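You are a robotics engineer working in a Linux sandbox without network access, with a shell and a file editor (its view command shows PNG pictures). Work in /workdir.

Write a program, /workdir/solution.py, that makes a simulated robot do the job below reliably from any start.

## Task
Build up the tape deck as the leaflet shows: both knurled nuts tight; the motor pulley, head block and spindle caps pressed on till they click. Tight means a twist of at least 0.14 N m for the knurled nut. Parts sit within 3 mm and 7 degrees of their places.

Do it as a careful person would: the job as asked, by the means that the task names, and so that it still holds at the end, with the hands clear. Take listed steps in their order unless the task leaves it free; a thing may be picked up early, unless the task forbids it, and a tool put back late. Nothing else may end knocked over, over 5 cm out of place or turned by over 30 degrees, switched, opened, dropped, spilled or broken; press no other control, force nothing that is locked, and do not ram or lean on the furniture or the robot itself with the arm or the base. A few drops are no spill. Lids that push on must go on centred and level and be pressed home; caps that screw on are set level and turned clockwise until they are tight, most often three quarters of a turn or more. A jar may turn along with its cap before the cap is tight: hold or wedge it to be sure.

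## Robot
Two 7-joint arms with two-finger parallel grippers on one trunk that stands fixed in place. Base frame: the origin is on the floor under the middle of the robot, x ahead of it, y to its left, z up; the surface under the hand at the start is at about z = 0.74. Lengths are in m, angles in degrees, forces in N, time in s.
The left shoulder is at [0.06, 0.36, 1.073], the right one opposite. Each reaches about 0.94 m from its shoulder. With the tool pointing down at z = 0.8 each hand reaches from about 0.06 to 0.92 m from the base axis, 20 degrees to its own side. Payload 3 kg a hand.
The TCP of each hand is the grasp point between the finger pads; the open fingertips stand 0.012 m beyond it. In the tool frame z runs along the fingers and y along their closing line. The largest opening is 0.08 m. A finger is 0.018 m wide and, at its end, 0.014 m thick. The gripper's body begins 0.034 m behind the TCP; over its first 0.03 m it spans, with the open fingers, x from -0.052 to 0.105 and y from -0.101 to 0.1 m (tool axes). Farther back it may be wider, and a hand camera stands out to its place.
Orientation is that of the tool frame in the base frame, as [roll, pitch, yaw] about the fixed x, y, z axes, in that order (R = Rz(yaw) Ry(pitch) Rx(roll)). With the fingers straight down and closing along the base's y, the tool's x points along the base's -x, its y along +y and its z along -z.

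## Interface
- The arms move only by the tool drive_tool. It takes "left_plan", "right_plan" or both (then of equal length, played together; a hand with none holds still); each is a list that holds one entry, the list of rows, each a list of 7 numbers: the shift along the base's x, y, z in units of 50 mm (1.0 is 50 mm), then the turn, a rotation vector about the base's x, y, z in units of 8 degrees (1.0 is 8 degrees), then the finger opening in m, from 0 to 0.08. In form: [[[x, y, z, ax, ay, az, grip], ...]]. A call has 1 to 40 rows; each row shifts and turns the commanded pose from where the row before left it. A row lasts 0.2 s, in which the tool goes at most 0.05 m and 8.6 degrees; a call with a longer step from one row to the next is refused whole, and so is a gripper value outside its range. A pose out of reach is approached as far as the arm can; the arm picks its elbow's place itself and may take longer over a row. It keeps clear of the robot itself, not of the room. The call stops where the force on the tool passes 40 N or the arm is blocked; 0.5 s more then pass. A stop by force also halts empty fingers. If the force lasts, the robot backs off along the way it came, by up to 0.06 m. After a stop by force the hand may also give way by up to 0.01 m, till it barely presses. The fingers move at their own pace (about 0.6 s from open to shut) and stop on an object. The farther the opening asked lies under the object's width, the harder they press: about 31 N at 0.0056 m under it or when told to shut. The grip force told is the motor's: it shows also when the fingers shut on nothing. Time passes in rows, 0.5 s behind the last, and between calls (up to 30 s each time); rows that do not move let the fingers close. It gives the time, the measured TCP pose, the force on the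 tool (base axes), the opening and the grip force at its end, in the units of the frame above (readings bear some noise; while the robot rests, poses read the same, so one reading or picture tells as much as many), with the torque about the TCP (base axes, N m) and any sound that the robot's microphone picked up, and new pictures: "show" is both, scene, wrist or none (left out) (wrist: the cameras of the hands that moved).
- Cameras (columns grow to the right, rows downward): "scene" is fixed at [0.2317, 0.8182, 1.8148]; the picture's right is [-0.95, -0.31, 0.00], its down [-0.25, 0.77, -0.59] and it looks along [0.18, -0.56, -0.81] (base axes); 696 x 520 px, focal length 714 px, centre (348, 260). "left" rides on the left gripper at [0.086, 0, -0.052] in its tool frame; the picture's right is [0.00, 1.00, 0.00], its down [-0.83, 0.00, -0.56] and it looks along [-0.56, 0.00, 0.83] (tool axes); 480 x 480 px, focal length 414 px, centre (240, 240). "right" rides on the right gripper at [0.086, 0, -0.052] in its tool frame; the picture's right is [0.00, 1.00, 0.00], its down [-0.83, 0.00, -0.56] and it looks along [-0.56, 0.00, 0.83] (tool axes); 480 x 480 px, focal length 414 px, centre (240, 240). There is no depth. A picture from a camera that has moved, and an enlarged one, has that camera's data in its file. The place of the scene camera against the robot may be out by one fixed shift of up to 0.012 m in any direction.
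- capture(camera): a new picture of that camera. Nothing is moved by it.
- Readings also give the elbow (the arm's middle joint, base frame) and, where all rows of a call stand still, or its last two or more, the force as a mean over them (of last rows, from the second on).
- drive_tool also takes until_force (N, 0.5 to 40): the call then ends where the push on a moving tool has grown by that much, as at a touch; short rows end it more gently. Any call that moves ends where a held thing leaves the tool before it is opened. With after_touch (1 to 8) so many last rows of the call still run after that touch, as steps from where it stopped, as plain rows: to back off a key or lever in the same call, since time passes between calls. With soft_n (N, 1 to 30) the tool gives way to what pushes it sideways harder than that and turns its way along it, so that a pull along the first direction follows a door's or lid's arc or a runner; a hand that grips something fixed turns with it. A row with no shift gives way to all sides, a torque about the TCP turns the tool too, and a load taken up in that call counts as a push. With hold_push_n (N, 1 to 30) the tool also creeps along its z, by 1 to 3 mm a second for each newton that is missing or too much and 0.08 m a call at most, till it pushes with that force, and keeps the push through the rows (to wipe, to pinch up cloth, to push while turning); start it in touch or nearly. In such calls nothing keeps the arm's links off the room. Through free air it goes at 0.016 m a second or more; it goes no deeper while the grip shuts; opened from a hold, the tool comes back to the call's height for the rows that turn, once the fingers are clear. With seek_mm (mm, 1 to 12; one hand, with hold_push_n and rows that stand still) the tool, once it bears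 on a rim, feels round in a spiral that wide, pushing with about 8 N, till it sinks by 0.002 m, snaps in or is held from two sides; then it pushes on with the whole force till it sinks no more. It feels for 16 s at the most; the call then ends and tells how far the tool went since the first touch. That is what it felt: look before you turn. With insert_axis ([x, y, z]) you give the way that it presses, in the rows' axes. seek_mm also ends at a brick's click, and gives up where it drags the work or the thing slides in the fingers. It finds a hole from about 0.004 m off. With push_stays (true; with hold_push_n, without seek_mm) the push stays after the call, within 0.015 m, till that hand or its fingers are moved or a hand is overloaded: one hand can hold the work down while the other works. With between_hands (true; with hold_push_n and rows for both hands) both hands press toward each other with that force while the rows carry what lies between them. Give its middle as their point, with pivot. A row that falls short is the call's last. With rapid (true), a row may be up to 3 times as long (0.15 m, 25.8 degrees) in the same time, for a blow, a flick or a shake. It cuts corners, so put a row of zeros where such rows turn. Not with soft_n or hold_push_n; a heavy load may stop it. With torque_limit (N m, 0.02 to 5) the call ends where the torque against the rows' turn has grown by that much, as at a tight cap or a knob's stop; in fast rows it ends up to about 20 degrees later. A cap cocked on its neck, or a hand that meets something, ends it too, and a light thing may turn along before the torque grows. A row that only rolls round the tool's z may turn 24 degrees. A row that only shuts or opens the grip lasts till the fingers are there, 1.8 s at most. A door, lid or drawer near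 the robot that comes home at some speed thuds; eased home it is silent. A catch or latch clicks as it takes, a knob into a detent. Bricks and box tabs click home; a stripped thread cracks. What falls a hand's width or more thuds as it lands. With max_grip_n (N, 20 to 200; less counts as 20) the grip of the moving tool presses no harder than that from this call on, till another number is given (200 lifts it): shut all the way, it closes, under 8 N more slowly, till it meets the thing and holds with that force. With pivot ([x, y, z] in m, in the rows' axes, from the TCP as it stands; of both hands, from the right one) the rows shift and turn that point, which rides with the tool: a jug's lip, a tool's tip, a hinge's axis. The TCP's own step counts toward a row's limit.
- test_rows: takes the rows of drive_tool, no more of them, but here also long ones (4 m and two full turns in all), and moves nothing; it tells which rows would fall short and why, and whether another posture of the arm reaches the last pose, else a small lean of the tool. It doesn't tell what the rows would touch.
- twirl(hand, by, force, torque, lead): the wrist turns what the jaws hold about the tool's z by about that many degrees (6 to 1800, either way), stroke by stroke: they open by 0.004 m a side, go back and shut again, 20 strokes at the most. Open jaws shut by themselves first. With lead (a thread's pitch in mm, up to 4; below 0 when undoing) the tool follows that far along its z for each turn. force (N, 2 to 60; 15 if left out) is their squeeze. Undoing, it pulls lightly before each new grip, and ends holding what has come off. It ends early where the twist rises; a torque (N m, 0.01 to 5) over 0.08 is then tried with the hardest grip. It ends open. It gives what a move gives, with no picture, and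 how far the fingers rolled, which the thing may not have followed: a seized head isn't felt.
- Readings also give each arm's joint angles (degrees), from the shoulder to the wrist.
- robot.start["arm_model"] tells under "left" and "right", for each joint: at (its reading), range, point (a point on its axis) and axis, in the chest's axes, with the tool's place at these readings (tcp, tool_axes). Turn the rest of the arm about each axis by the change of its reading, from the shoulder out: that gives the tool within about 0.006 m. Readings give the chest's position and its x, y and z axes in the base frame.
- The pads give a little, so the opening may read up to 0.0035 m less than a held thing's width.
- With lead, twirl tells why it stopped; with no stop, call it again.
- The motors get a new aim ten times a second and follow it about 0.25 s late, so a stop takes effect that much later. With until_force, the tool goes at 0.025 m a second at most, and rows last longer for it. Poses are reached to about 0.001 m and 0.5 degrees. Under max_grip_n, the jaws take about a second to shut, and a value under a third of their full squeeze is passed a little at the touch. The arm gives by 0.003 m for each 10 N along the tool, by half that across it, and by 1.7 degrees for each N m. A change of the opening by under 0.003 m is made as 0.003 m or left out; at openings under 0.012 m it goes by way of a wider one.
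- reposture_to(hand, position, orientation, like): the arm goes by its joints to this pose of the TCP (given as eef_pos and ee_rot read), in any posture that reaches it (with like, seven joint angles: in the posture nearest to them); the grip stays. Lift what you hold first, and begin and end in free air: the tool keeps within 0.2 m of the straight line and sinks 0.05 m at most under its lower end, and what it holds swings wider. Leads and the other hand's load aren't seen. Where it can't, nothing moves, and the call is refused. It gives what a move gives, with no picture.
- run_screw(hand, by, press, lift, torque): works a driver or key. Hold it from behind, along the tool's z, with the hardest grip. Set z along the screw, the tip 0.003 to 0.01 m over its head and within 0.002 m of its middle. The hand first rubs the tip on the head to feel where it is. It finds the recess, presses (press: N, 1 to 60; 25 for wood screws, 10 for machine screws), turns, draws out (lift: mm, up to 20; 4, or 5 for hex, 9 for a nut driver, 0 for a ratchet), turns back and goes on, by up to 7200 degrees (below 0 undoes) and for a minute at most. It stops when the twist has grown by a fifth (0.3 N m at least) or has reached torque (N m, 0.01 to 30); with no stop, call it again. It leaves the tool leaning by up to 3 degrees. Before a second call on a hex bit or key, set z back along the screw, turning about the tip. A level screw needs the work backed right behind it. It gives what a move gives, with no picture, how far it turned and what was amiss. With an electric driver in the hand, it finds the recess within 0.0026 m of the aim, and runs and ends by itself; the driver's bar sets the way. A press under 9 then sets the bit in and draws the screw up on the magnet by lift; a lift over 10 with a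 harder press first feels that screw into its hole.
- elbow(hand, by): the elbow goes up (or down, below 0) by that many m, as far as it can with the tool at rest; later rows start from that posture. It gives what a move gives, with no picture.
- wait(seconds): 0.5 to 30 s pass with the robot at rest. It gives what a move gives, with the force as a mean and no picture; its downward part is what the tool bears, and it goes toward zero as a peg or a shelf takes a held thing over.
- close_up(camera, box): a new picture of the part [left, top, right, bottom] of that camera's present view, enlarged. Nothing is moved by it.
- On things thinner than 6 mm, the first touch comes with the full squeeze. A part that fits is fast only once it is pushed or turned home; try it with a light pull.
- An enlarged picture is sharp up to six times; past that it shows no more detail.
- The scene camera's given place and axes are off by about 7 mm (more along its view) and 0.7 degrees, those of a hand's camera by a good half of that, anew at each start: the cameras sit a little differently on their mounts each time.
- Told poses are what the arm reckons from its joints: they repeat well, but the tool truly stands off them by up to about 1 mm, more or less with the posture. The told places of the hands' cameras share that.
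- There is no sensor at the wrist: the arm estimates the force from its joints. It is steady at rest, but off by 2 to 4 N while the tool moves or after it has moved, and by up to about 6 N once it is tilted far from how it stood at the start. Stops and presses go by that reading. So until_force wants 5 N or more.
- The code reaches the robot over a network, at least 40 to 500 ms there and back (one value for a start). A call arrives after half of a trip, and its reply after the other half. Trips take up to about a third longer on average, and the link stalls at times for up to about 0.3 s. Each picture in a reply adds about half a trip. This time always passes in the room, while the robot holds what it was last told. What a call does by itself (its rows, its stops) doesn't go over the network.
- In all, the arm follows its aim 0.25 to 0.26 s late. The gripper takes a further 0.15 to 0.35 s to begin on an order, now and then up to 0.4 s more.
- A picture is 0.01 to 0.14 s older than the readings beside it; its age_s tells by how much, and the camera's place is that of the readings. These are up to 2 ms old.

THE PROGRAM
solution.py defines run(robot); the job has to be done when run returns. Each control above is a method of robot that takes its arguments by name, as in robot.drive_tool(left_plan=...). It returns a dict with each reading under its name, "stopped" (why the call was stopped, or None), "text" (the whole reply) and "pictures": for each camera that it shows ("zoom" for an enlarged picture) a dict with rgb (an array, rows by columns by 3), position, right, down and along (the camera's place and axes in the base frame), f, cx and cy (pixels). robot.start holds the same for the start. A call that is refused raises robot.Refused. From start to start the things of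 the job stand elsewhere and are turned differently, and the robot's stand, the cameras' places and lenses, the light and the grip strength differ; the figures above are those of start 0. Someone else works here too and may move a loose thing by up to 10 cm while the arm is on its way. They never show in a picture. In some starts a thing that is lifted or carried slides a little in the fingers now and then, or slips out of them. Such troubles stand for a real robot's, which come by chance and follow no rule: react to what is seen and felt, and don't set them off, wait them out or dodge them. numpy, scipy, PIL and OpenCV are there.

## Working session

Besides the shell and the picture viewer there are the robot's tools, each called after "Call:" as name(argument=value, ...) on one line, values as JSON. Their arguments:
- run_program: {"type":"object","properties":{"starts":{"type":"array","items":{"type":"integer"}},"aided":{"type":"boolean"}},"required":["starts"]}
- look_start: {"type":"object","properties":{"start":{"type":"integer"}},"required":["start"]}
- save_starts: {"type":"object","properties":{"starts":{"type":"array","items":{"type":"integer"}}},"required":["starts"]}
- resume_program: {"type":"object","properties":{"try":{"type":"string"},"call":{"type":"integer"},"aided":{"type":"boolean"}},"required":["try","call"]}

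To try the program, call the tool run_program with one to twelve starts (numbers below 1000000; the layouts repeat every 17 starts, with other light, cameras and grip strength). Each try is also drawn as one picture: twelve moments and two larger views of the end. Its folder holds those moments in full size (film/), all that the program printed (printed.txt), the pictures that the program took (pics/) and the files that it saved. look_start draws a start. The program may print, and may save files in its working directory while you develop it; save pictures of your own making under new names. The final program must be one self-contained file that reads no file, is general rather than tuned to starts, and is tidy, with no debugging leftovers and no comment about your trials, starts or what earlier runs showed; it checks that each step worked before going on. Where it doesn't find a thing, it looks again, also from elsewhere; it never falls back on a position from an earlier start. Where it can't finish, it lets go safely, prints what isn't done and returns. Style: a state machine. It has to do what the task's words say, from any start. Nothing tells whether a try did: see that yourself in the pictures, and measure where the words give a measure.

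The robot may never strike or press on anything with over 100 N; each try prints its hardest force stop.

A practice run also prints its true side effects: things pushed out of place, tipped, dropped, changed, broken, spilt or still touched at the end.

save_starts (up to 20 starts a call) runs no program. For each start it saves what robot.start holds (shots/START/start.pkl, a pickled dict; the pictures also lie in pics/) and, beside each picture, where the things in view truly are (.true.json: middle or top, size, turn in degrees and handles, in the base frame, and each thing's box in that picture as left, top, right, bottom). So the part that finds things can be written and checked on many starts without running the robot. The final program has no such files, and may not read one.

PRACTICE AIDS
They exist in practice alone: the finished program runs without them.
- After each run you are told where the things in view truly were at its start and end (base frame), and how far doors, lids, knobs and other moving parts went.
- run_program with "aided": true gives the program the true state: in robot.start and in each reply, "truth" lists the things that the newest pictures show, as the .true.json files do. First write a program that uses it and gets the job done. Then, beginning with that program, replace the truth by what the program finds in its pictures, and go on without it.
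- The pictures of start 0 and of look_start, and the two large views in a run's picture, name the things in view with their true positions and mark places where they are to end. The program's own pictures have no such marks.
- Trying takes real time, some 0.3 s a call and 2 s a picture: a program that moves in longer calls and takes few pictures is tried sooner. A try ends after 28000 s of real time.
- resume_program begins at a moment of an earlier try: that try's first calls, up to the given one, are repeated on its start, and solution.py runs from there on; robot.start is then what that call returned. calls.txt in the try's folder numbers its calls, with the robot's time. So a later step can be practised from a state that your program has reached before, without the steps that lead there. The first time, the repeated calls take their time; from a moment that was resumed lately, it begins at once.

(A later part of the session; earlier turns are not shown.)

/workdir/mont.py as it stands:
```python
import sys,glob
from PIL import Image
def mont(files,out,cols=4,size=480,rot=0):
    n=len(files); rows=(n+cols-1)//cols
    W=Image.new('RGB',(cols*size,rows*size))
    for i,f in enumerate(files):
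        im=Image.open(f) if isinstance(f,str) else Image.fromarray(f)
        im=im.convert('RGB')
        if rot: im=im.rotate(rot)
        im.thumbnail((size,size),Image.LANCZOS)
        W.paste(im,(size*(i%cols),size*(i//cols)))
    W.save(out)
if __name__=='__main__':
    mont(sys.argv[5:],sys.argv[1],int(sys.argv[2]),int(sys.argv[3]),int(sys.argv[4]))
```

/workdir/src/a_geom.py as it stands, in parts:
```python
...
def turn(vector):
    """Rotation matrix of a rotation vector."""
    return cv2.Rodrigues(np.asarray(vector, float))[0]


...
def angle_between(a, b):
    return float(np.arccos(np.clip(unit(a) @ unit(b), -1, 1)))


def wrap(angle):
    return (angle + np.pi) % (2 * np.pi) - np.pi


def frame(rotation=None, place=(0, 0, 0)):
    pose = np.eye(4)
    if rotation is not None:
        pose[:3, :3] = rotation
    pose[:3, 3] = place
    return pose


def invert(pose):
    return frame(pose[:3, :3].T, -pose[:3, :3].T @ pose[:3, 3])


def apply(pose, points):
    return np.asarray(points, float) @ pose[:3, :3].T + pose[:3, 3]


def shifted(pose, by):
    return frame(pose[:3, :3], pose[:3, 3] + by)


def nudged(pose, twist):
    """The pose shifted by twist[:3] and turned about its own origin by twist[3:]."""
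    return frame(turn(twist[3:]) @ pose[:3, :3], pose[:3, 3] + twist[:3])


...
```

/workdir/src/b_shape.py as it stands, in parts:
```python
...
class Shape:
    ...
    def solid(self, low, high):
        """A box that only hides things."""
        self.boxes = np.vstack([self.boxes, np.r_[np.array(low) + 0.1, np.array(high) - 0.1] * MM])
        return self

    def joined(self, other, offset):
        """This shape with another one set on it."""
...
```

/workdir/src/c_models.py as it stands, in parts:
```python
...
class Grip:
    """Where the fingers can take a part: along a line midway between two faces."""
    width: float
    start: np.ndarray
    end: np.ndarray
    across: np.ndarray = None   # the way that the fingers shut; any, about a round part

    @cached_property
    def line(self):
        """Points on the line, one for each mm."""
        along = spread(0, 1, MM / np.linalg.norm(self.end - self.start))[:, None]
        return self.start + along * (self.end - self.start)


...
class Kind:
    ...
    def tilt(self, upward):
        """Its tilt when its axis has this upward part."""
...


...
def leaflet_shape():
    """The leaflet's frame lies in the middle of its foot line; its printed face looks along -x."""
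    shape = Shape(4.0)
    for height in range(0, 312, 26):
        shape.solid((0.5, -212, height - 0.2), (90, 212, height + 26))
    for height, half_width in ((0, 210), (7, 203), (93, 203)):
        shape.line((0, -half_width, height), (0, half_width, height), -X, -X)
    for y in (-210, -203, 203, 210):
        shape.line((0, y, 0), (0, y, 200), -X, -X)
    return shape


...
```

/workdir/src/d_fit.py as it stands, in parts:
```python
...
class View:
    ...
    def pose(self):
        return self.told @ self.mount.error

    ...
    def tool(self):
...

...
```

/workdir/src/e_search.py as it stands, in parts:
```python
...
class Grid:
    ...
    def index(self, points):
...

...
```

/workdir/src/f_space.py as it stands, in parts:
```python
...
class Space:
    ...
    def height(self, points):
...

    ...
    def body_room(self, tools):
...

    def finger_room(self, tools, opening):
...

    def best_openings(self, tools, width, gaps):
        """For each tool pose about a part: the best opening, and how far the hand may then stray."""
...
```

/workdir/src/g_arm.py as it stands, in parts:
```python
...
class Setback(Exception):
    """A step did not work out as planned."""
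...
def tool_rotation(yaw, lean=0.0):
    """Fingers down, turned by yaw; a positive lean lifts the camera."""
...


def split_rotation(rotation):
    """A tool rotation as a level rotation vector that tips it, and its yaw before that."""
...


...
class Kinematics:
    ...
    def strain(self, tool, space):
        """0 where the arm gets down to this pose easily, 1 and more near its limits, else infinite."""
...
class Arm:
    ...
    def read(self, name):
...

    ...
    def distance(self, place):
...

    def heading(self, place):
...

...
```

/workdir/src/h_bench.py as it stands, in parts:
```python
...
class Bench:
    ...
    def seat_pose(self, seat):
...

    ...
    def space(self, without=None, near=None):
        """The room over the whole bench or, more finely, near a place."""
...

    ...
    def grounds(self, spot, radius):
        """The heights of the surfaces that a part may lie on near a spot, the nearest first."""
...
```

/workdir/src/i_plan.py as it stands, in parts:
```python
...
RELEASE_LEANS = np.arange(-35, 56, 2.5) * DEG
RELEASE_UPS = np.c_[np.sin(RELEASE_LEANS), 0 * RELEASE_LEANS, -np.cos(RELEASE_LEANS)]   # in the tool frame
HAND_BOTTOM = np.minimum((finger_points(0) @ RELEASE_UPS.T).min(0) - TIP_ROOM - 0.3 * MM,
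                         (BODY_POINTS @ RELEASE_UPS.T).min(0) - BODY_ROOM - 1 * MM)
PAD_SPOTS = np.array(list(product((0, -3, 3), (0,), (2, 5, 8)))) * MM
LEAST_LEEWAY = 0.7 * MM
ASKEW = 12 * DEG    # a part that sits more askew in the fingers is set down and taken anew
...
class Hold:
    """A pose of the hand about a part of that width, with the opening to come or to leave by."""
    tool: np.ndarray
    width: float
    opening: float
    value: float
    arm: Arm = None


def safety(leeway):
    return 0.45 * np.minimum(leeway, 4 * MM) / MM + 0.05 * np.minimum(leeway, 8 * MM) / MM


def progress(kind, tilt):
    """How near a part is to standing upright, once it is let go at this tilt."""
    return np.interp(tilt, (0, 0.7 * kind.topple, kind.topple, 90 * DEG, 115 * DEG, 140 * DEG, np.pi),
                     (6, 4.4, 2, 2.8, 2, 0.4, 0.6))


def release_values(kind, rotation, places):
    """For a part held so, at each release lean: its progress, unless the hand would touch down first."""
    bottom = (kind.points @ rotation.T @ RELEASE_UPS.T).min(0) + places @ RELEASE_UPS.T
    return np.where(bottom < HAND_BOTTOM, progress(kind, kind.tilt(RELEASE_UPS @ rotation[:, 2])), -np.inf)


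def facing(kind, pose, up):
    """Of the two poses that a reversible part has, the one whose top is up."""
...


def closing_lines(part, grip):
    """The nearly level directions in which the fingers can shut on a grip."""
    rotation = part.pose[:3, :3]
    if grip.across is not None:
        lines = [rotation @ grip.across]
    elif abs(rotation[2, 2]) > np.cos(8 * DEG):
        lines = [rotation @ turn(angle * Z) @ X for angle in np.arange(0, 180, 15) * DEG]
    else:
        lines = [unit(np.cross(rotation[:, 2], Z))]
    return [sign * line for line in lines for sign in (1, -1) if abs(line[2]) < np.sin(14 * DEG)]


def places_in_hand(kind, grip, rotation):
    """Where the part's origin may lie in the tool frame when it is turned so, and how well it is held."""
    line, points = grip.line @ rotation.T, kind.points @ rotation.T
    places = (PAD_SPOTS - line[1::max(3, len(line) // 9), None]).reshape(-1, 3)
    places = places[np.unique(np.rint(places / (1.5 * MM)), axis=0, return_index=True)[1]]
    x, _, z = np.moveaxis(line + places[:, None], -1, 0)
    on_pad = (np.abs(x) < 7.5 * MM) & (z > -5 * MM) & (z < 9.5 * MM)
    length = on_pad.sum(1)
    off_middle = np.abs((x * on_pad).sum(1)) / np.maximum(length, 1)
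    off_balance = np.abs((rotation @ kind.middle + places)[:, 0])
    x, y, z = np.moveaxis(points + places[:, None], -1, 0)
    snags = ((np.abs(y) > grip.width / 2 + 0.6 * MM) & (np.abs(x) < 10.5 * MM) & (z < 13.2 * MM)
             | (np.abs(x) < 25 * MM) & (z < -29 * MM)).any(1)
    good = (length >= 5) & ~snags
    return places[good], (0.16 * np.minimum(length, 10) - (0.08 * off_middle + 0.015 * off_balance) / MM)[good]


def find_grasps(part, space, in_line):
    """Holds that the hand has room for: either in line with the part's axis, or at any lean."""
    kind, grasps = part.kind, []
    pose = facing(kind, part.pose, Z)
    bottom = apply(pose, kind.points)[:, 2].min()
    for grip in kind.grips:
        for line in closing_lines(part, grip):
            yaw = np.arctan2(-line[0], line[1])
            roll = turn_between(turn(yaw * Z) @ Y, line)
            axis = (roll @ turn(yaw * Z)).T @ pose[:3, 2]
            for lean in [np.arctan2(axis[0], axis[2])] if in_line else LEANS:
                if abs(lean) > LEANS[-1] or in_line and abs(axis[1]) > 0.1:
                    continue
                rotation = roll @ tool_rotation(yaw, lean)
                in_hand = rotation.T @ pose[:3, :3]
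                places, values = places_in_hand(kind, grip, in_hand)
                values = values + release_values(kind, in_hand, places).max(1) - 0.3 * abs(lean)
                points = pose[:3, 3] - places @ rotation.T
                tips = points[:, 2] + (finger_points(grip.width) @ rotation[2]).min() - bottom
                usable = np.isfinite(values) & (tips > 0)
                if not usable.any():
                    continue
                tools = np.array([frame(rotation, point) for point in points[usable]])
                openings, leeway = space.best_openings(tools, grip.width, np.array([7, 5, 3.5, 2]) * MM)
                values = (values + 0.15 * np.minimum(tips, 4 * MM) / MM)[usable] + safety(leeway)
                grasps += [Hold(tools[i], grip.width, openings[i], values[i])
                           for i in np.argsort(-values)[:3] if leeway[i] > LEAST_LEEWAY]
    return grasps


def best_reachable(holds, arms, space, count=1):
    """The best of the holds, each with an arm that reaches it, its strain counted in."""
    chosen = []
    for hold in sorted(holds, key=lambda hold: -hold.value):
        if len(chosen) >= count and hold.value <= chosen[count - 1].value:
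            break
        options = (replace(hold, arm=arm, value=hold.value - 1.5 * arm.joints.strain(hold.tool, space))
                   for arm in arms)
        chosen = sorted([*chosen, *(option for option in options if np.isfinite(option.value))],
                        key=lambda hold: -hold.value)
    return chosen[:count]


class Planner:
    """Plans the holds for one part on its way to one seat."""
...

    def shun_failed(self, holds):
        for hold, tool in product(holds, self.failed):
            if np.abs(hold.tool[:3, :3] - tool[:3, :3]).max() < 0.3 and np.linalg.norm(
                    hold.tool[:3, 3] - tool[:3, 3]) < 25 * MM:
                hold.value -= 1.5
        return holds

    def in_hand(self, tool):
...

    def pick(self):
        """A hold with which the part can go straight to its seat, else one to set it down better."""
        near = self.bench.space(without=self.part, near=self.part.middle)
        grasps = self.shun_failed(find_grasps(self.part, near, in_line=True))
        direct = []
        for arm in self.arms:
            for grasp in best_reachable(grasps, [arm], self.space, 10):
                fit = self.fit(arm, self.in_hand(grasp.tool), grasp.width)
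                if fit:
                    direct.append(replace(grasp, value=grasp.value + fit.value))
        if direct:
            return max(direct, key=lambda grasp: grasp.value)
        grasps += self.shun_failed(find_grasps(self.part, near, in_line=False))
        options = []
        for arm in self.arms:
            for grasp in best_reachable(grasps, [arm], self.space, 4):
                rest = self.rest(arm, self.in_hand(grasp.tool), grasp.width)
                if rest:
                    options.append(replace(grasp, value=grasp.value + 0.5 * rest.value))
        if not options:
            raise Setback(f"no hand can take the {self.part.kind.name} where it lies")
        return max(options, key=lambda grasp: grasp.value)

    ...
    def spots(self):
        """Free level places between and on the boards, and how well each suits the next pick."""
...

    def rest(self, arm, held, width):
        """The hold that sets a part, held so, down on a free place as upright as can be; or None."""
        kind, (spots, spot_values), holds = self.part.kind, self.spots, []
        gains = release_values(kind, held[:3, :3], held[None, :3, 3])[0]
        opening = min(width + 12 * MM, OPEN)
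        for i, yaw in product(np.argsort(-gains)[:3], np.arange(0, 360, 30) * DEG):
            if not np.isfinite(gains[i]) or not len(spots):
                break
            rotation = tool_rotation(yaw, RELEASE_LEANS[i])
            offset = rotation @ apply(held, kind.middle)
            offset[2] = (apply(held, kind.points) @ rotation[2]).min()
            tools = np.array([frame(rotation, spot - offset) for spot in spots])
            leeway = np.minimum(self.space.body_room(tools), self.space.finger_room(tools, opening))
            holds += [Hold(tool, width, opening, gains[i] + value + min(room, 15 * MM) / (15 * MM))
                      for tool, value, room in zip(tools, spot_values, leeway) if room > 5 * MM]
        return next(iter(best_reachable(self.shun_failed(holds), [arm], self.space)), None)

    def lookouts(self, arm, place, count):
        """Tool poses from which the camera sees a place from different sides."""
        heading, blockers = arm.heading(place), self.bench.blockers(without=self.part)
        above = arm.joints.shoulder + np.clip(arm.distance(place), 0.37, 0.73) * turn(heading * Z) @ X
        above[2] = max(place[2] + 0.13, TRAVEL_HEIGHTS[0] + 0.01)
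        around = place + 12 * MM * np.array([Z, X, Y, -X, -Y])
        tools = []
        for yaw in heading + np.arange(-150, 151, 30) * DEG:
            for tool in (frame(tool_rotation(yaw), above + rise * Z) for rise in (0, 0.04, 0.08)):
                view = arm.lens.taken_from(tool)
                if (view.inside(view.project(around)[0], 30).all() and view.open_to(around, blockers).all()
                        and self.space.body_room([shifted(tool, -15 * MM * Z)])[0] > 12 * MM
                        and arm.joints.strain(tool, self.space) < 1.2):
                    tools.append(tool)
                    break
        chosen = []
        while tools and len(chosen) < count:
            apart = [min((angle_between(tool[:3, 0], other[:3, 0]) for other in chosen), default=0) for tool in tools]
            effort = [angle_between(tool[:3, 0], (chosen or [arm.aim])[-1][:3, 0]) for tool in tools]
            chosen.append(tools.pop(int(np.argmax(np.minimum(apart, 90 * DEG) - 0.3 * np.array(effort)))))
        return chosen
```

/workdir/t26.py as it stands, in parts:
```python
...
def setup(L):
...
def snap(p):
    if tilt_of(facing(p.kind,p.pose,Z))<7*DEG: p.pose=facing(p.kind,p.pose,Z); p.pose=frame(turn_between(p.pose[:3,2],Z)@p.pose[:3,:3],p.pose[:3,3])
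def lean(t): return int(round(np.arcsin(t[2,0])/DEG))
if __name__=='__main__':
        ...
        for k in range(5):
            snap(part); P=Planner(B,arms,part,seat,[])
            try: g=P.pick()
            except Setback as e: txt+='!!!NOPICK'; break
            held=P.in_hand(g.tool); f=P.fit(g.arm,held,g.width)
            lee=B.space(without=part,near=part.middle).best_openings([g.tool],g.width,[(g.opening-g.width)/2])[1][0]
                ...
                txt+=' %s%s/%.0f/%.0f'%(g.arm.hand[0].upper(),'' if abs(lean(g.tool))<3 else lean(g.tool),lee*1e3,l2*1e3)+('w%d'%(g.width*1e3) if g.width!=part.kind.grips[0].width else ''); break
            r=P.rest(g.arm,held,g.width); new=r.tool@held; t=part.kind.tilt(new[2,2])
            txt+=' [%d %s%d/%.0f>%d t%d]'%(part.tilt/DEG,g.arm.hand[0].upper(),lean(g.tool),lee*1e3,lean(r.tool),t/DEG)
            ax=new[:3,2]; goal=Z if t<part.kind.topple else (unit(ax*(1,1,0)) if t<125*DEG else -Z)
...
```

View /workdir/v/hard.png

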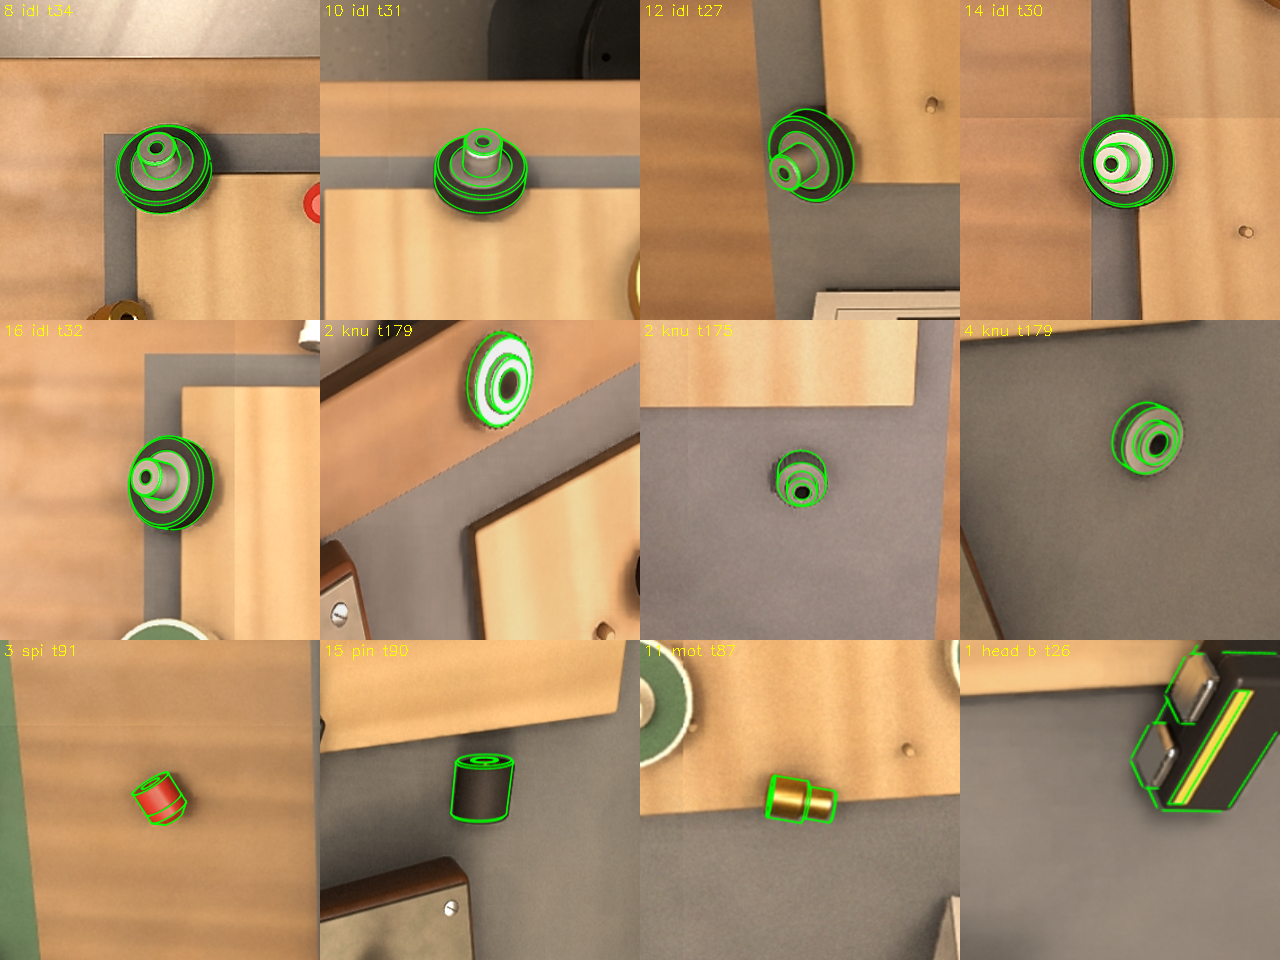

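```bash
cd /workdir && python - <<'E'
import re
s=open('src/i_plan.py').read()
s=s.replace('''PAD_SPOTS = np.array(list(product((0, -3, 3), (0,), (2, 5, 8)))) * MM
''','''PAD_SPOTS = np.array(list(product((0, -3, 3, -5.5, 5.5), (0,), (2, 5, 7.5, 9.5)))) * MM
MOST_DROP = 4.5 * MM
''')
s=s.replace('''    return np.interp(tilt, (0, 0.7 * kind.topple, kind.topple, 90 * DEG, 115 * DEG, 140 * DEG, np.pi),
                     (6, 4.4, 2, 2.8, 2, 0.4, 0.6))
''','''    return np.interp(tilt, np.r_[np.array([0, 0.4, 0.7, 1]) * kind.topple, np.array([90, 112, 125, 180]) * DEG],
                     (10, 9.2, 7.2, 3, 4.5, 3.2, 0, 0.5))
''')
s=s.replace('''    """For a part held so, at each release lean: its progress, unless the hand would touch down first."""
    bottom = (kind.points @ rotation.T @ RELEASE_UPS.T).min(0) + places @ RELEASE_UPS.T
    return np.where(bottom < HAND_BOTTOM, progress(kind, kind.tilt(RELEASE_UPS @ rotation[:, 2])), -np.inf)
''','''    """For a part held so, at each release lean: its progress, and how far the hand reaches below it."""
    drop = np.maximum((kind.points @ rotation.T @ RELEASE_UPS.T).min(0) + places @ RELEASE_UPS.T - HAND_BOTTOM, 0)
    gain = progress(kind, kind.tilt(RELEASE_UPS @ rotation[:, 2])) - 0.35 * drop / MM
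    return np.where(drop < MOST_DROP, gain, -np.inf), drop
''')
s=s.replace('''    on_pad = (np.abs(x) < 7.5 * MM) & (z > -5 * MM) & (z < 9.5 * MM)
    length = on_pad.sum(1)
    off_middle = np.abs((x * on_pad).sum(1)) / np.maximum(length, 1)
''','''    on_pad = (np.abs(x) < 8 * MM) * np.interp(z / MM, (-6, -5, 8, 11.5), (0, 1, 1, 0.5), right=0)
    length = on_pad.sum(1)
    off_middle = np.abs((x * on_pad).sum(1)) / np.maximum(length, 1)
''')
s=s.replace("good = (length >= 5) & ~snags","good = (length >= 4) & ~snags")
s=s.replace('''(0.16 * np.minimum(length, 10) - (0.08 * off_middle + 0.015 * off_balance) / MM)[good]''','''(0.2 * np.minimum(length, 10) - (0.1 * off_middle + 0.015 * off_balance) / MM)[good]''')
s=s.replace('''    bottom = apply(pose, kind.points)[:, 2].min()
    for grip in kind.grips:
''','''    bottom = min(apply(pose, kind.points)[:, 2].min(), space.height(part.middle))
    for rank, grip in enumerate(kind.grips):
''')
s=s.replace('''                values = values + release_values(kind, in_hand, places).max(1) - 0.3 * abs(lean)
''','''                values = values - 0.3 * abs(lean) - 0.3 * rank
                if not in_line:
                    values = values + release_values(kind, in_hand, places)[0].max(1)
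''')
s=s.replace('''        grasps += self.shun_failed(find_grasps(self.part, near, in_line=False))
''','''        grasps = self.shun_failed(find_grasps(self.part, near, in_line=False))
''')
s=s.replace('''        gains = release_values(kind, held[:3, :3], held[None, :3, 3])[0]
''','''        (gains,), (drops,) = release_values(kind, held[:3, :3], held[None, :3, 3])
''')
s=s.replace('''            offset[2] = (apply(held, kind.points) @ rotation[2]).min()
''','''            offset[2] = (apply(held, kind.points) @ rotation[2]).min() - drops[i]
''')
open('src/i_plan.py','w').write(s)
s=open('t26.py').read()
s=s.replace('''def lean(t)''','''def ground(B,p):
    low=apply(p.pose,p.kind.points)[:,2].min()
    g=min(B.grounds(p.middle,p.kind.radius),key=lambda g:abs(g-low))
    if abs(g-low)<4*MM: p.pose=shifted(p.pose,(g-low)*Z)
def lean(t)''')
s=s.replace("snap(part); P=","snap(part); ground(B,part); P=")
s=s.replace("lee*1e3,lean(r.tool),t/DEG)","lee*1e3,lean(r.tool),t/DEG)+'%s'%('' if (d:=apply(new,part.kind.points)[:,2].min()-P.space.height(apply(new,part.kind.middle)))<5e-4 else 'd%.0f'%(d*1e3))")
open('t26.py','w').write(s)
E
cat > pl.sh <<'E'
export OMP_NUM_THREADS=1; python t26.py 0 1 2 3 4 5 6 7 8 > v/p1.txt 2>&1 & python t26.py 9 10 11 12 13 14 15 16 > v/p2.txt 2>&1; wait; cat v/p1.txt v/p2.txt | sed -E 's/[a-z]{3} [LR]\/7\/5(,|) //g'
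E
bash pl.sh
```

```text
0 mot [86 R-10/7>55 t21] L/7/4w15, hea L/5/5, knu L9/7/5, spi [90 L-20/7>52 t18]d1 L/7/5 t16
1 mot [86 R-20/4>52 t13] R/7/5w15, knu [92 R-25/7>52 t14] R/7/5, hea [25 L0/1>-25 t0] L/7/5, gui [89 L-20/7>55 t15] R/7/5, t22
2 mot [86 R-20/7>48 t18] R/7/5, knu [178 R50/7>-20 t108] [90 R0/7>0 t90] [90 R0/7>0 t90] [90 R0/7>0 t90] [90 R0/7>0 t90], knu [174 L-10/3>52 t112]d1 [90 L55/4>-25 t10] L/7/5, t34
3 mot [87 R-25/3>50 t12] R/7/5w15, hea [91 L0/3>-2 t88] [90 L-25/7>55 t9] L/7/5w21, gui [89 R-15/4>55 t19] R/7/5, spi [91 R0/7>-5 t90] [90 R45/7>-25 t20] R/7/5 t23
4 mot [86 R-25/3>55 t6] L/7/5w15, fly L20/7/5, knu [179 L45/7>-25 t109]d1 [90 L0/7>0 t90] [90 L0/7>0 t90] [90 L0/7>0 t90] [90 L0/7>0 t90], hea R/7/4, gui [89 R-20/1>55 t14] L/7/5, spi [141 R30/7>-20 t91] [90 R-15/7>52 t22] L/7/5 t30
5 mot [86 R-30/7>52 t3] R/7/5w15, hea L/6/5, hea L/7/5w21, t14
6 mot [86 R0/4>-5 t90] [90 R-20/7>55 t15] L/7/5w15, t15
7 mot [86 L-10/1>52 t24]d1 R/7/5, fly L-19/7/5, t11
8 mot [132 R5/7>48 t90] [90 R-30/7>48 t12] L/7/5, idl L34/7/5, hea L/5/5, knu L9/7/5, hea L/7/5w21, t15
9 mot [86 R45/7>-25 t16] L/7/5w15, pin [89 L-15/4>52 t22]d1 L/7/5, hea [88 L-5/7>-2 t90] [90 L-20/7>55 t14] L/7/5, gui [0 R0/7>0 t0] L/7/5, spi [90 R-20/7>52 t18]d1 L/7/5 t31
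10 mot [89 R-20/3>52 t16]d1 R/7/5w15, idl L31/7/5, ree R22/7/5, spi [88 R-25/7>48 t16]d1 R/7/5, spi [87 L-20/7>52 t14] L/7/5 t16
11 mot [86 R0/7>2 t89] [90 R45/1>-25 t20] L/7/5w15, fly L20/7/5, hea [92 L50/6>-28 t14] L/7/5, t17
12 mot [86 R-20/7>52 t13] L/7/5w15, fly R20/7/5, idl R27/3/5, knu [87 L35/5>-28 t25] L/7/5, hea L26/7/5w21, spi [91 L-20/7>52 t18]d1 L/7/5, spi [87 L-20/7>52 t14] L/7/5 t20
13 mot [86 L-20/4>52 t13] L/7/5w15, hea L/7/5w21, gui [89 L-20/5>55 t14] L/7/5, spi [0 R0/7>0 t0] L/7/5, t21
14 mot [86 R0/6>2 t88] [90 R0/7>0 t90] [90 R0/7>0 t90] [90 R0/7>0 t90] [90 R0/7>0 t90], idl R30/7/5, t24
15 mot [86 R-15/6>-12 t88] [90 R-30/7>52 t7] R/7/5w15, pin!!!NOPICK, hea L/7/5w21, t16
16 mot [86 R-25/4>52 t8] R/7/5, idl [31 L0/7>-30 t1] L/7/5, hea [26 R39/5>55 t7] L/7/5w21, gui [89 L-20/7>55 t14] L/7/5, ree R22/7/5, spi [91 R-20/7>52 t18]d1 R/7/5 t26
```

```bash
cd /workdir && cat > t28.py <<'E'
from t26 import *
L=int(sys.argv[1]); name=sys.argv[2]; B,arms=setup(L)
for seat in SEATS:
    part=[p for p in B.loose if p.kind is seat.kind and not p.spare][0]
    if seat.kind.name.startswith(name): break
    B.loose.remove(part); B.assembly=B.assembly.joined(seat.kind.shape,seat.place)
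snap(part); ground(B,part); P=Planner(B,arms,part,seat,[]); near=B.space(without=part,near=part.middle)
G=sorted(find_grasps(part,near,False),key=lambda g:-g.value); print(len(G),part.middle,part.pose[:3,2])
seen=set()
for g in G:
    k=(lean(g.tool),int(split_rotation(g.tool[:3,:3])[1]/DEG),int(g.width*1e3))
    if k in seen: continue
    seen.add(k); st=[a.joints.strain(g.tool,P.space) for a in arms]
    r=[(lambda r:r and (lean(r.tool),round(r.value,1)))(P.rest(a,P.in_hand(g.tool),g.width)) if np.isfinite(s) else None for a,s in zip(arms,st)]
    print(k,round(g.value,1),np.round(st,1),r)
    if len(seen)>22: break
h=P.space.heights; im=cv2.applyColorMap(np.clip((h-0.74)*3000,0,255).astype(np.uint8),cv2.COLORMAP_JET)[...,::-1].copy()
for s in P.spots[0]: i,j=P.space.grid.index(s); im[i,j]=255
i,j=P.space.grid.index(part.middle); cv2.circle(im,(int(j),int(i)),4,(255,0,255))
Image.fromarray(cv2.resize(im[::-1,::-1],None,fx=2,fy=2,interpolation=0)).save(f'v/h{L}.png')
E
export OMP_NUM_THREADS=1; python t28.py 14 mot; python t28.py 15 pin; python - <<'E'
from mont import mont
from PIL import Image
import numpy as np
Image.fromarray(np.vstack([np.array(Image.open(f'/workdir/v/h{L}.png'))[80:620] for L in (14,15)])).save('/workdir/v/h.png')
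E
```

```text
65 [ 0.625 -0.089  0.759] [ 0.977 -0.201  0.069]
(0, -11, 15) 8.7 [0. 0.] [(2, np.float64(6.8)), (2, np.float64(6.8))]
(-5, -11, 15) 8.7 [0. 0.] [(-2, np.float64(6.8)), (-2, np.float64(6.8))]
(5, -11, 15) 8.7 [0. 0.] [(7, np.float64(6.8)), (7, np.float64(6.8))]
(10, -11, 15) 8.7 [0. 0.] [(12, np.float64(6.8)), (12, np.float64(6.8))]
(-10, -11, 15) 8.6 [0. 0.] [(-7, np.float64(6.8)), (-7, np.float64(6.8))]
(20, 168, 15) 8.5 [0. 0.] [(18, np.float64(6.8)), (18, np.float64(6.8))]
(15, -11, 15) 8.5 [inf inf] [None, None]
(25, 168, 15) 8.3 [0. 0.] [(22, np.float64(6.8)), (22, np.float64(6.8))]
(20, -11, 15) 8.3 [inf inf] [None, None]
(15, 168, 15) 8.1 [0. 0.] [(12, np.float64(6.8)), (12, np.float64(6.8))]
(0, -11, 12) 8.0 [0. 0.] [(2, np.float64(6.8)), (2, np.float64(6.8))]
(-5, -11, 12) 7.9 [0. 0.] [(-2, np.float64(6.8)), (-2, np.float64(6.8))]
(-10, -11, 12) 7.9 [0. 0.] [(-7, np.float64(6.8)), (-7, np.float64(6.8))]
(5, -11, 12) 7.8 [0. 0.] [(7, np.float64(6.8)), (7, np.float64(6.8))]
(-15, -11, 12) 7.2 [0. 0.] [(-12, np.float64(6.8)), (-12, np.float64(6.8))]
(25, 168, 12) 7.1 [0. 0.] [(22, np.float64(6.8)), (22, np.float64(6.8))]
(30, 168, 12) 7.0 [0. 0.] [(28, np.float64(6.8)), (28, np.float64(6.8))]
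(10, 168, 15) 6.7 [0. 0.] [(7, np.float64(6.8)), (7, np.float64(6.8))]
(-20, -11, 12) 6.7 [0. 0.] [(-18, np.float64(6.7)), (-18, np.float64(6.8))]
(35, 168, 12) 6.6 [0. 0.] [(35, np.float64(6.6)), (35, np.float64(6.7))]
(25, -11, 15) 6.5 [inf inf] [None, None]
(30, 168, 15) 6.5 [0. 0.] [(28, np.float64(6.8)), (28, np.float64(6.8))]
(-25, -11, 12) 5.5 [0. 0.] [(-22, np.float64(6.7)), (-22, np.float64(6.7))]
0 [0.709 0.176 0.751] [-0.034 -0.999 -0.008]
```

View /workdir/v/h.png

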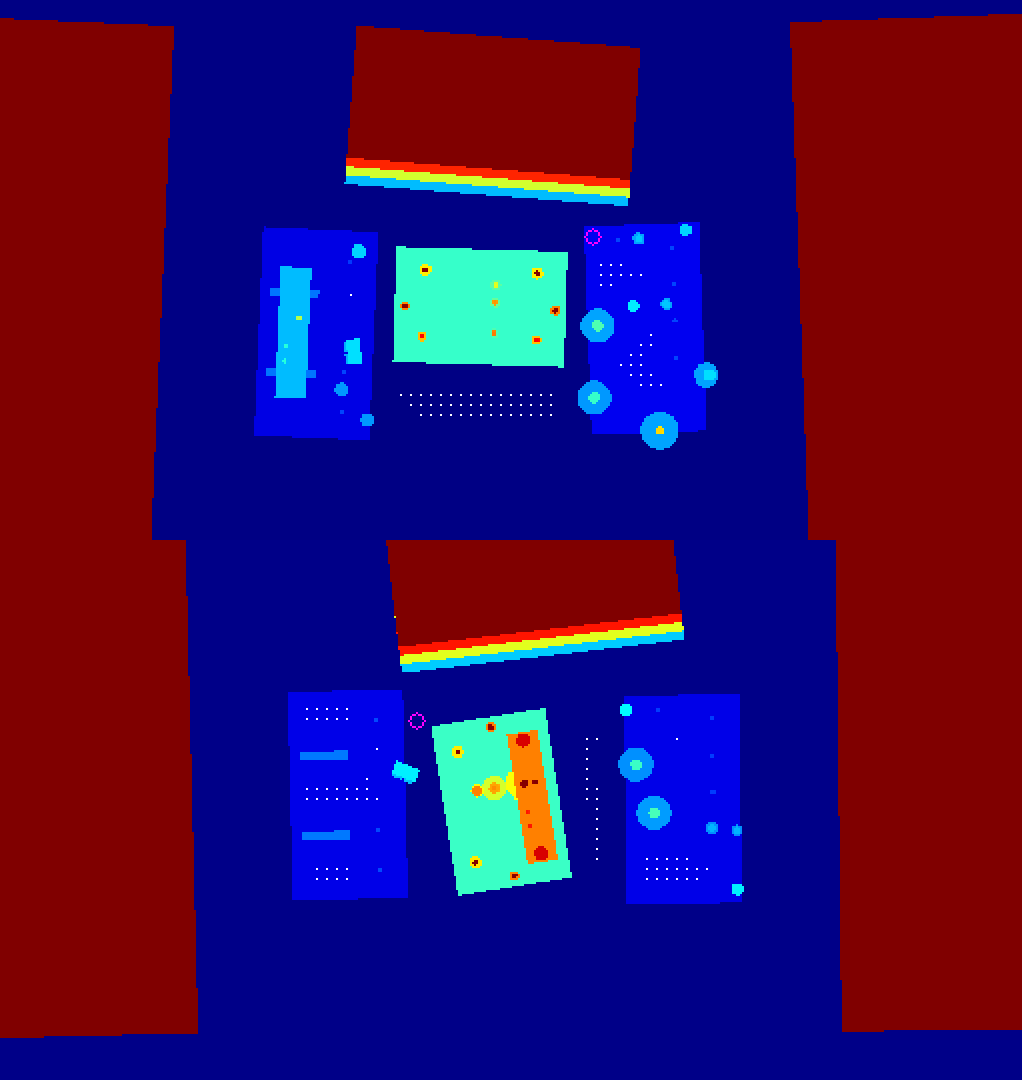

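```bash
cd /workdir && python - <<'E'
s=open('src/c_models.py').read()
s=s.replace('''    for height in range(0, 312, 26):
        shape.solid((0.5, -212, height - 0.2), (90, 212, height + 26))
''','''    heights = [*range(0, 130, 10), *range(130, 313, 26)]
    for low, high in zip(heights, heights[1:]):
        shape.solid((0.5, -212, low - 0.2), (90, 212, high))
''')
open('src/c_models.py','w').write(s)
s=open('src/i_plan.py').read()
s=s.replace('''    """A pose of the hand about a part of that width, with the opening to come or to leave by."""
    tool: np.ndarray
    width: float
    opening: float
    value: float
    arm: Arm = None


def safety(leeway):
    return 0.45 * np.minimum(leeway, 4 * MM) / MM + 0.05 * np.minimum(leeway, 8 * MM) / MM
''','''    """A pose of the hand about a part of that width, with the opening to come or to leave by."""
    tool: np.ndarray
    held: np.ndarray            # the part's pose in the tool frame
    width: float
    opening: float
    value: float
    then: np.ndarray = None     # the hand's pose for taking the part anew
    arm: Arm = None


def safety(leeway):
    return np.interp(leeway / MM, (0, 2, 4, 8), (-2, 1, 2, 2.3))
''')
s=s.replace('''def closing_lines(part, grip):
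    """The nearly level directions in which the fingers can shut on a grip."""
    rotation = part.pose[:3, :3]
''','''def closing_lines(rotation, grip):
    """The nearly level directions in which the fingers can shut on a grip of a part turned so."""
''')
s=s.replace('''def find_grasps(part, space, in_line):
    """Holds that the hand has room for: either in line with the part's axis, or at any lean."""
    kind, grasps = part.kind, []
    pose = facing(kind, part.pose, Z)
''','''def find_grasps(part, space, in_line, skew=0.0):
    """Holds that the hand has room for: either in line with the part's axis, or at any lean.

    With a skew, the fingers come down that much turned and swing the part round as they shut.
    """
    kind, grasps = part.kind, []
    pose = facing(kind, part.pose, Z)
    pose = nudged(shifted(pose, part.middle - pose[:3, 3]), np.r_[0, 0, 0, skew * Z]) @ frame(None, -kind.middle)
    play = np.hypot(kind.height, 2 * kind.radius) * abs(np.sin(skew))
''')
s=s.replace("for line in closing_lines(part, grip):","for line in closing_lines(pose[:3, :3], grip):")
s=s.replace('''                openings, leeway = space.best_openings(tools, grip.width, np.array([7, 5, 3.5, 2]) * MM)
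''','''                openings, leeway = space.best_openings(tools, grip.width + play, np.array([7, 5, 3.5, 2]) * MM)
''')
s=s.replace('''                grasps += [Hold(tools[i], grip.width, openings[i], values[i])
                           for i in np.argsort(-values)[:3] if leeway[i] > LEAST_LEEWAY]
''','''                grasps += [Hold(tools[i], facing(kind, invert(tools[i]) @ pose, -Z), grip.width, openings[i],
                                values[i]) for i in np.argsort(-values)[:3]
                           if leeway[i] > LEAST_LEEWAY and openings[i] <= OPEN]
''')
s=s.replace('''def best_reachable(holds, arms, space, count=1):
    """The best of the holds, each with an arm that reaches it, its strain counted in."""
    chosen = []
    for hold in sorted(holds, key=lambda hold: -hold.value):
        if len(chosen) >= count and hold.value <= chosen[count - 1].value:
            break
        options = (replace(hold, arm=arm, value=hold.value - 1.5 * arm.joints.strain(hold.tool, space))
                   for arm in arms)
        chosen = sorted([*chosen, *(option for option in options if np.isfinite(option.value))],
                        key=lambda hold: -hold.value)
    return chosen[:count]


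''','')
i=s.index('    def shun_failed'); j=s.index('    @cached_property\n    def spots')
s=s[:i]+'''    def best_for(self, arm, holds, count=1):
        """The best of the holds that this arm reaches, its strain and earlier failures counted in."""
        chosen = []
        for hold in sorted(holds, key=lambda hold: -hold.value):
            if len(chosen) >= count and hold.value <= chosen[count - 1].value:
                break
            cost = 1.5 * arm.joints.strain(hold.tool, self.space) + 0.5 * arm.distance(hold.tool[:3, 3])
            if hold.then is not None and np.isfinite(cost):
                cost += min(3, *(other.joints.strain(hold.then, self.space) for other in self.arms))
            cost += 1.5 * sum(np.abs(hold.tool[:3, :3] - tool[:3, :3]).max() < 0.3
                              and np.linalg.norm(hold.tool[:3, 3] - tool[:3, 3]) < 25 * MM for tool in self.failed)
            if np.isfinite(cost):
                chosen = sorted([*chosen, replace(hold, arm=arm, value=hold.value - cost)],
                                key=lambda hold: -hold.value)
        return chosen[:count]

    def pick(self):
        """A hold with which the part can go straight to its seat, else one to set it down better."""
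        near = self.bench.space(without=self.part, near=self.part.middle)
        for sequel, count, skews in ((self.fit, 10, [0]), (self.rest, 4, [0]), (self.rest, 4, [-20, 20])):
            grasps = [grasp for skew in skews
                      for grasp in find_grasps(self.part, near, sequel == self.fit, skew * DEG)]
            pairs = [(grasp, sequel(grasp)) for arm in self.arms for grasp in self.best_for(arm, grasps, count)]
            if any(following for _, following in pairs):
                return max((pair for pair in pairs if pair[1]), key=lambda pair: pair[0].value + 0.7 * pair[1].value)[0]
        raise Setback(f"no hand can take the {self.part.kind.name} where it lies")

    def fit(self, grasp):
        """The hold that puts the part, grasped so, on the seat; or None."""
        if angle_between(grasp.held[:3, 2], -Z) > ASKEW:
            return None
        spins = np.arange(0, 360, 10 if self.seat.kind.round else 360) * DEG
        tools = [self.bench.seat_pose(self.seat) @ frame(turn(spin * Z)) @ invert(grasp.held) for spin in spins]
        openings, leeway = self.seat_space.best_openings(tools, grasp.width, np.array([5, 3.5, 2]) * MM)
        holds = [replace(grasp, tool=tool, opening=opening, value=safety(room) - 0.1 * abs(wrap(
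            split_rotation(tool[:3, :3])[1] - grasp.arm.heading(tool[:3, 3]))))
            for tool, opening, room in zip(tools, openings, leeway) if room > LEAST_LEEWAY]
        return next(iter(self.best_for(grasp.arm, holds)), None)

'''+s[j:]
i=s.index('    def rest('); j=s.index('    def lookouts')
s=s[:i]+'''    def rest(self, grasp):
        """The hold that sets the part, grasped so, down on a free place as upright as can be; or None."""
        kind, held, (spots, spot_values), holds = self.part.kind, grasp.held, self.spots, []
        (gains,), (drops,) = release_values(kind, held[:3, :3], held[None, :3, 3])
        opening = min(grasp.width + 12 * MM, OPEN)
        for i, yaw in product(np.argsort(-gains)[:3], np.arange(0, 360, 30) * DEG):
            if not np.isfinite(gains[i]) or not len(spots):
                break
            rotation = tool_rotation(yaw, RELEASE_LEANS[i])
            offset = rotation @ apply(held, kind.middle)
            offset[2] = (apply(held, kind.points) @ rotation[2]).min() - drops[i]
            tools = np.array([frame(rotation, spot - offset) for spot in spots])
            leeway = np.minimum(self.space.body_room(tools), self.space.finger_room(tools, opening))
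            values = gains[i] + spot_values + np.minimum(leeway, 15 * MM) / (15 * MM)
            top, thens = rotation @ held[:3, 2], [None] * len(spots)
            if kind.tilt(top[2]) > kind.topple:
                righting = tool_rotation(np.arctan2(-top[1], -top[0]), -22 * DEG)
                thens = [frame(righting, spot + 16 * MM * Z) for spot in spots]
                values += np.interp(self.space.body_room(thens), (0, 15 * MM), (-3, 0))
            holds += [replace(grasp, tool=tool, opening=opening, value=value, then=then)
                      for tool, value, then, room in zip(tools, values, thens, leeway) if room > 5 * MM]
        return next(iter(self.best_for(grasp.arm, holds)), None)

'''+s[j:]
open('src/i_plan.py','w').write(s)
s=open('t26.py').read()
s=s.replace("held=P.in_hand(g.tool); f=P.fit(g.arm,held,g.width)","held=g.held; f=P.fit(g)").replace("r=P.rest(g.arm,held,g.width)","r=P.rest(g)")
open('t26.py','w').write(s)
E
bash pl.sh
```

```text
0 mot [86 R-10/7>55 t21] L/7/4w15, hea L/5/5, knu L9/7/5, spi [90 L-20/7>52 t18]d1 L/7/5 t25
1 mot [86 R-20/4>52 t13] R/7/5w15, knu [92 R-25/7>52 t14] R/7/5, hea [25 L0/1>-25 t0] L/7/5, gui [89 L-20/7>55 t15] R/7/5, t33
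2 mot [86 R-20/7>48 t18] R/7/5, knu [178 R50/7>-20 t108] [90 L-25/5>52 t12] R/7/5, knu [174 L-10/3>52 t112]d1 [90 L-30/7>50 t10] L/7/5, t33
3 mot [87 R-25/3>50 t12] R/7/5w15, hea [91 L0/3>-2 t88] [90 L-20/7>55 t14] L/7/5w21, gui [89 R-15/4>55 t19] R/7/5, spi [91 R0/7>0 t90] [90 R-30/7>52 t7] R/7/5 t77
4 mot [86 R-25/3>55 t6] R/7/5w15, fly L20/7/5, knu [179 L45/7>-22 t112] [90 R-25/7>52 t12] L/7/5, hea R/7/4, gui [89 R-15/3>55 t19] L/7/5, spi [141 R30/7>-20 t91] [90 L-30/7>52 t7] R/7/5 t65
5 mot [86 R-30/7>52 t3] R/7/5w15, hea L/7/5w21, t22
6 mot [86 R0/4>-5 t90] [90 R-25/7>52 t12] L/7/5, t25
7 mot [86 L-10/4>52 t24]d3 L/7/5, fly R19/7/5, t17
8 mot [132 R5/7>48 t90] [90 L-25/7>52 t12] R/7/5, idl L34/7/5, knu L9/7/5, hea L/7/5w21, t21
9 mot [86 R45/7>-25 t16] L/7/5w15, pin [89 L-15/4>52 t22]d1 L/7/5, hea [88 L-5/7>-2 t90] [90 L-30/7>55 t4] L/7/5, gui [0 R0/7>0 t0] L/7/5, spi [90 R-20/7>52 t18]d1 R/7/5 t53
10 mot [89 R-20/3>52 t16]d1 R/7/5w15, idl L31/7/5, ree R22/7/5, spi [88 R-20/7>52 t16] R/7/5, spi [87 L-20/7>52 t14] L/7/5 t26
11 mot [86 R0/7>2 t89] [90 R-25/7>52 t12] R/7/5, fly L20/7/5, hea [92 L50/6>-28 t14] L/7/5, t25
12 mot [86 R-20/7>52 t13] L/7/5w15, fly L-20/7/5, idl R27/3/5, knu [87 L35/5>-28 t25] L/7/5, hea L26/7/5w21, spi [91 L-20/7>52 t18]d1 L/7/5, spi [87 L-20/7>52 t14] L/7/5 t32
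13 mot [86 L-20/4>52 t13] L/7/5w15, hea L/7/5w21, gui [89 L-20/7>52 t17] R/7/5, spi [0 R0/7>0 t0] L/7/5, t39
14 mot [86 R0/6>2 t88] [90 R-25/7>52 t12] L/7/5w15, idl R30/7/5, t24
15 mot [86 R50/2>-20 t16]d4 R/7/5w15, pin [89 L35/5>-28 t27] L/7/5, hea L/7/5w21, t23
16 mot [86 R-25/4>52 t8] R/7/5, idl [31 L0/7>-30 t1] L/7/5, hea [26 R39/5>55 t7] L/7/5w21, gui [89 L-20/7>55 t14] L/7/5, ree R22/7/5, spi [91 R-20/7>52 t18]d1 R/7/5 t42
```

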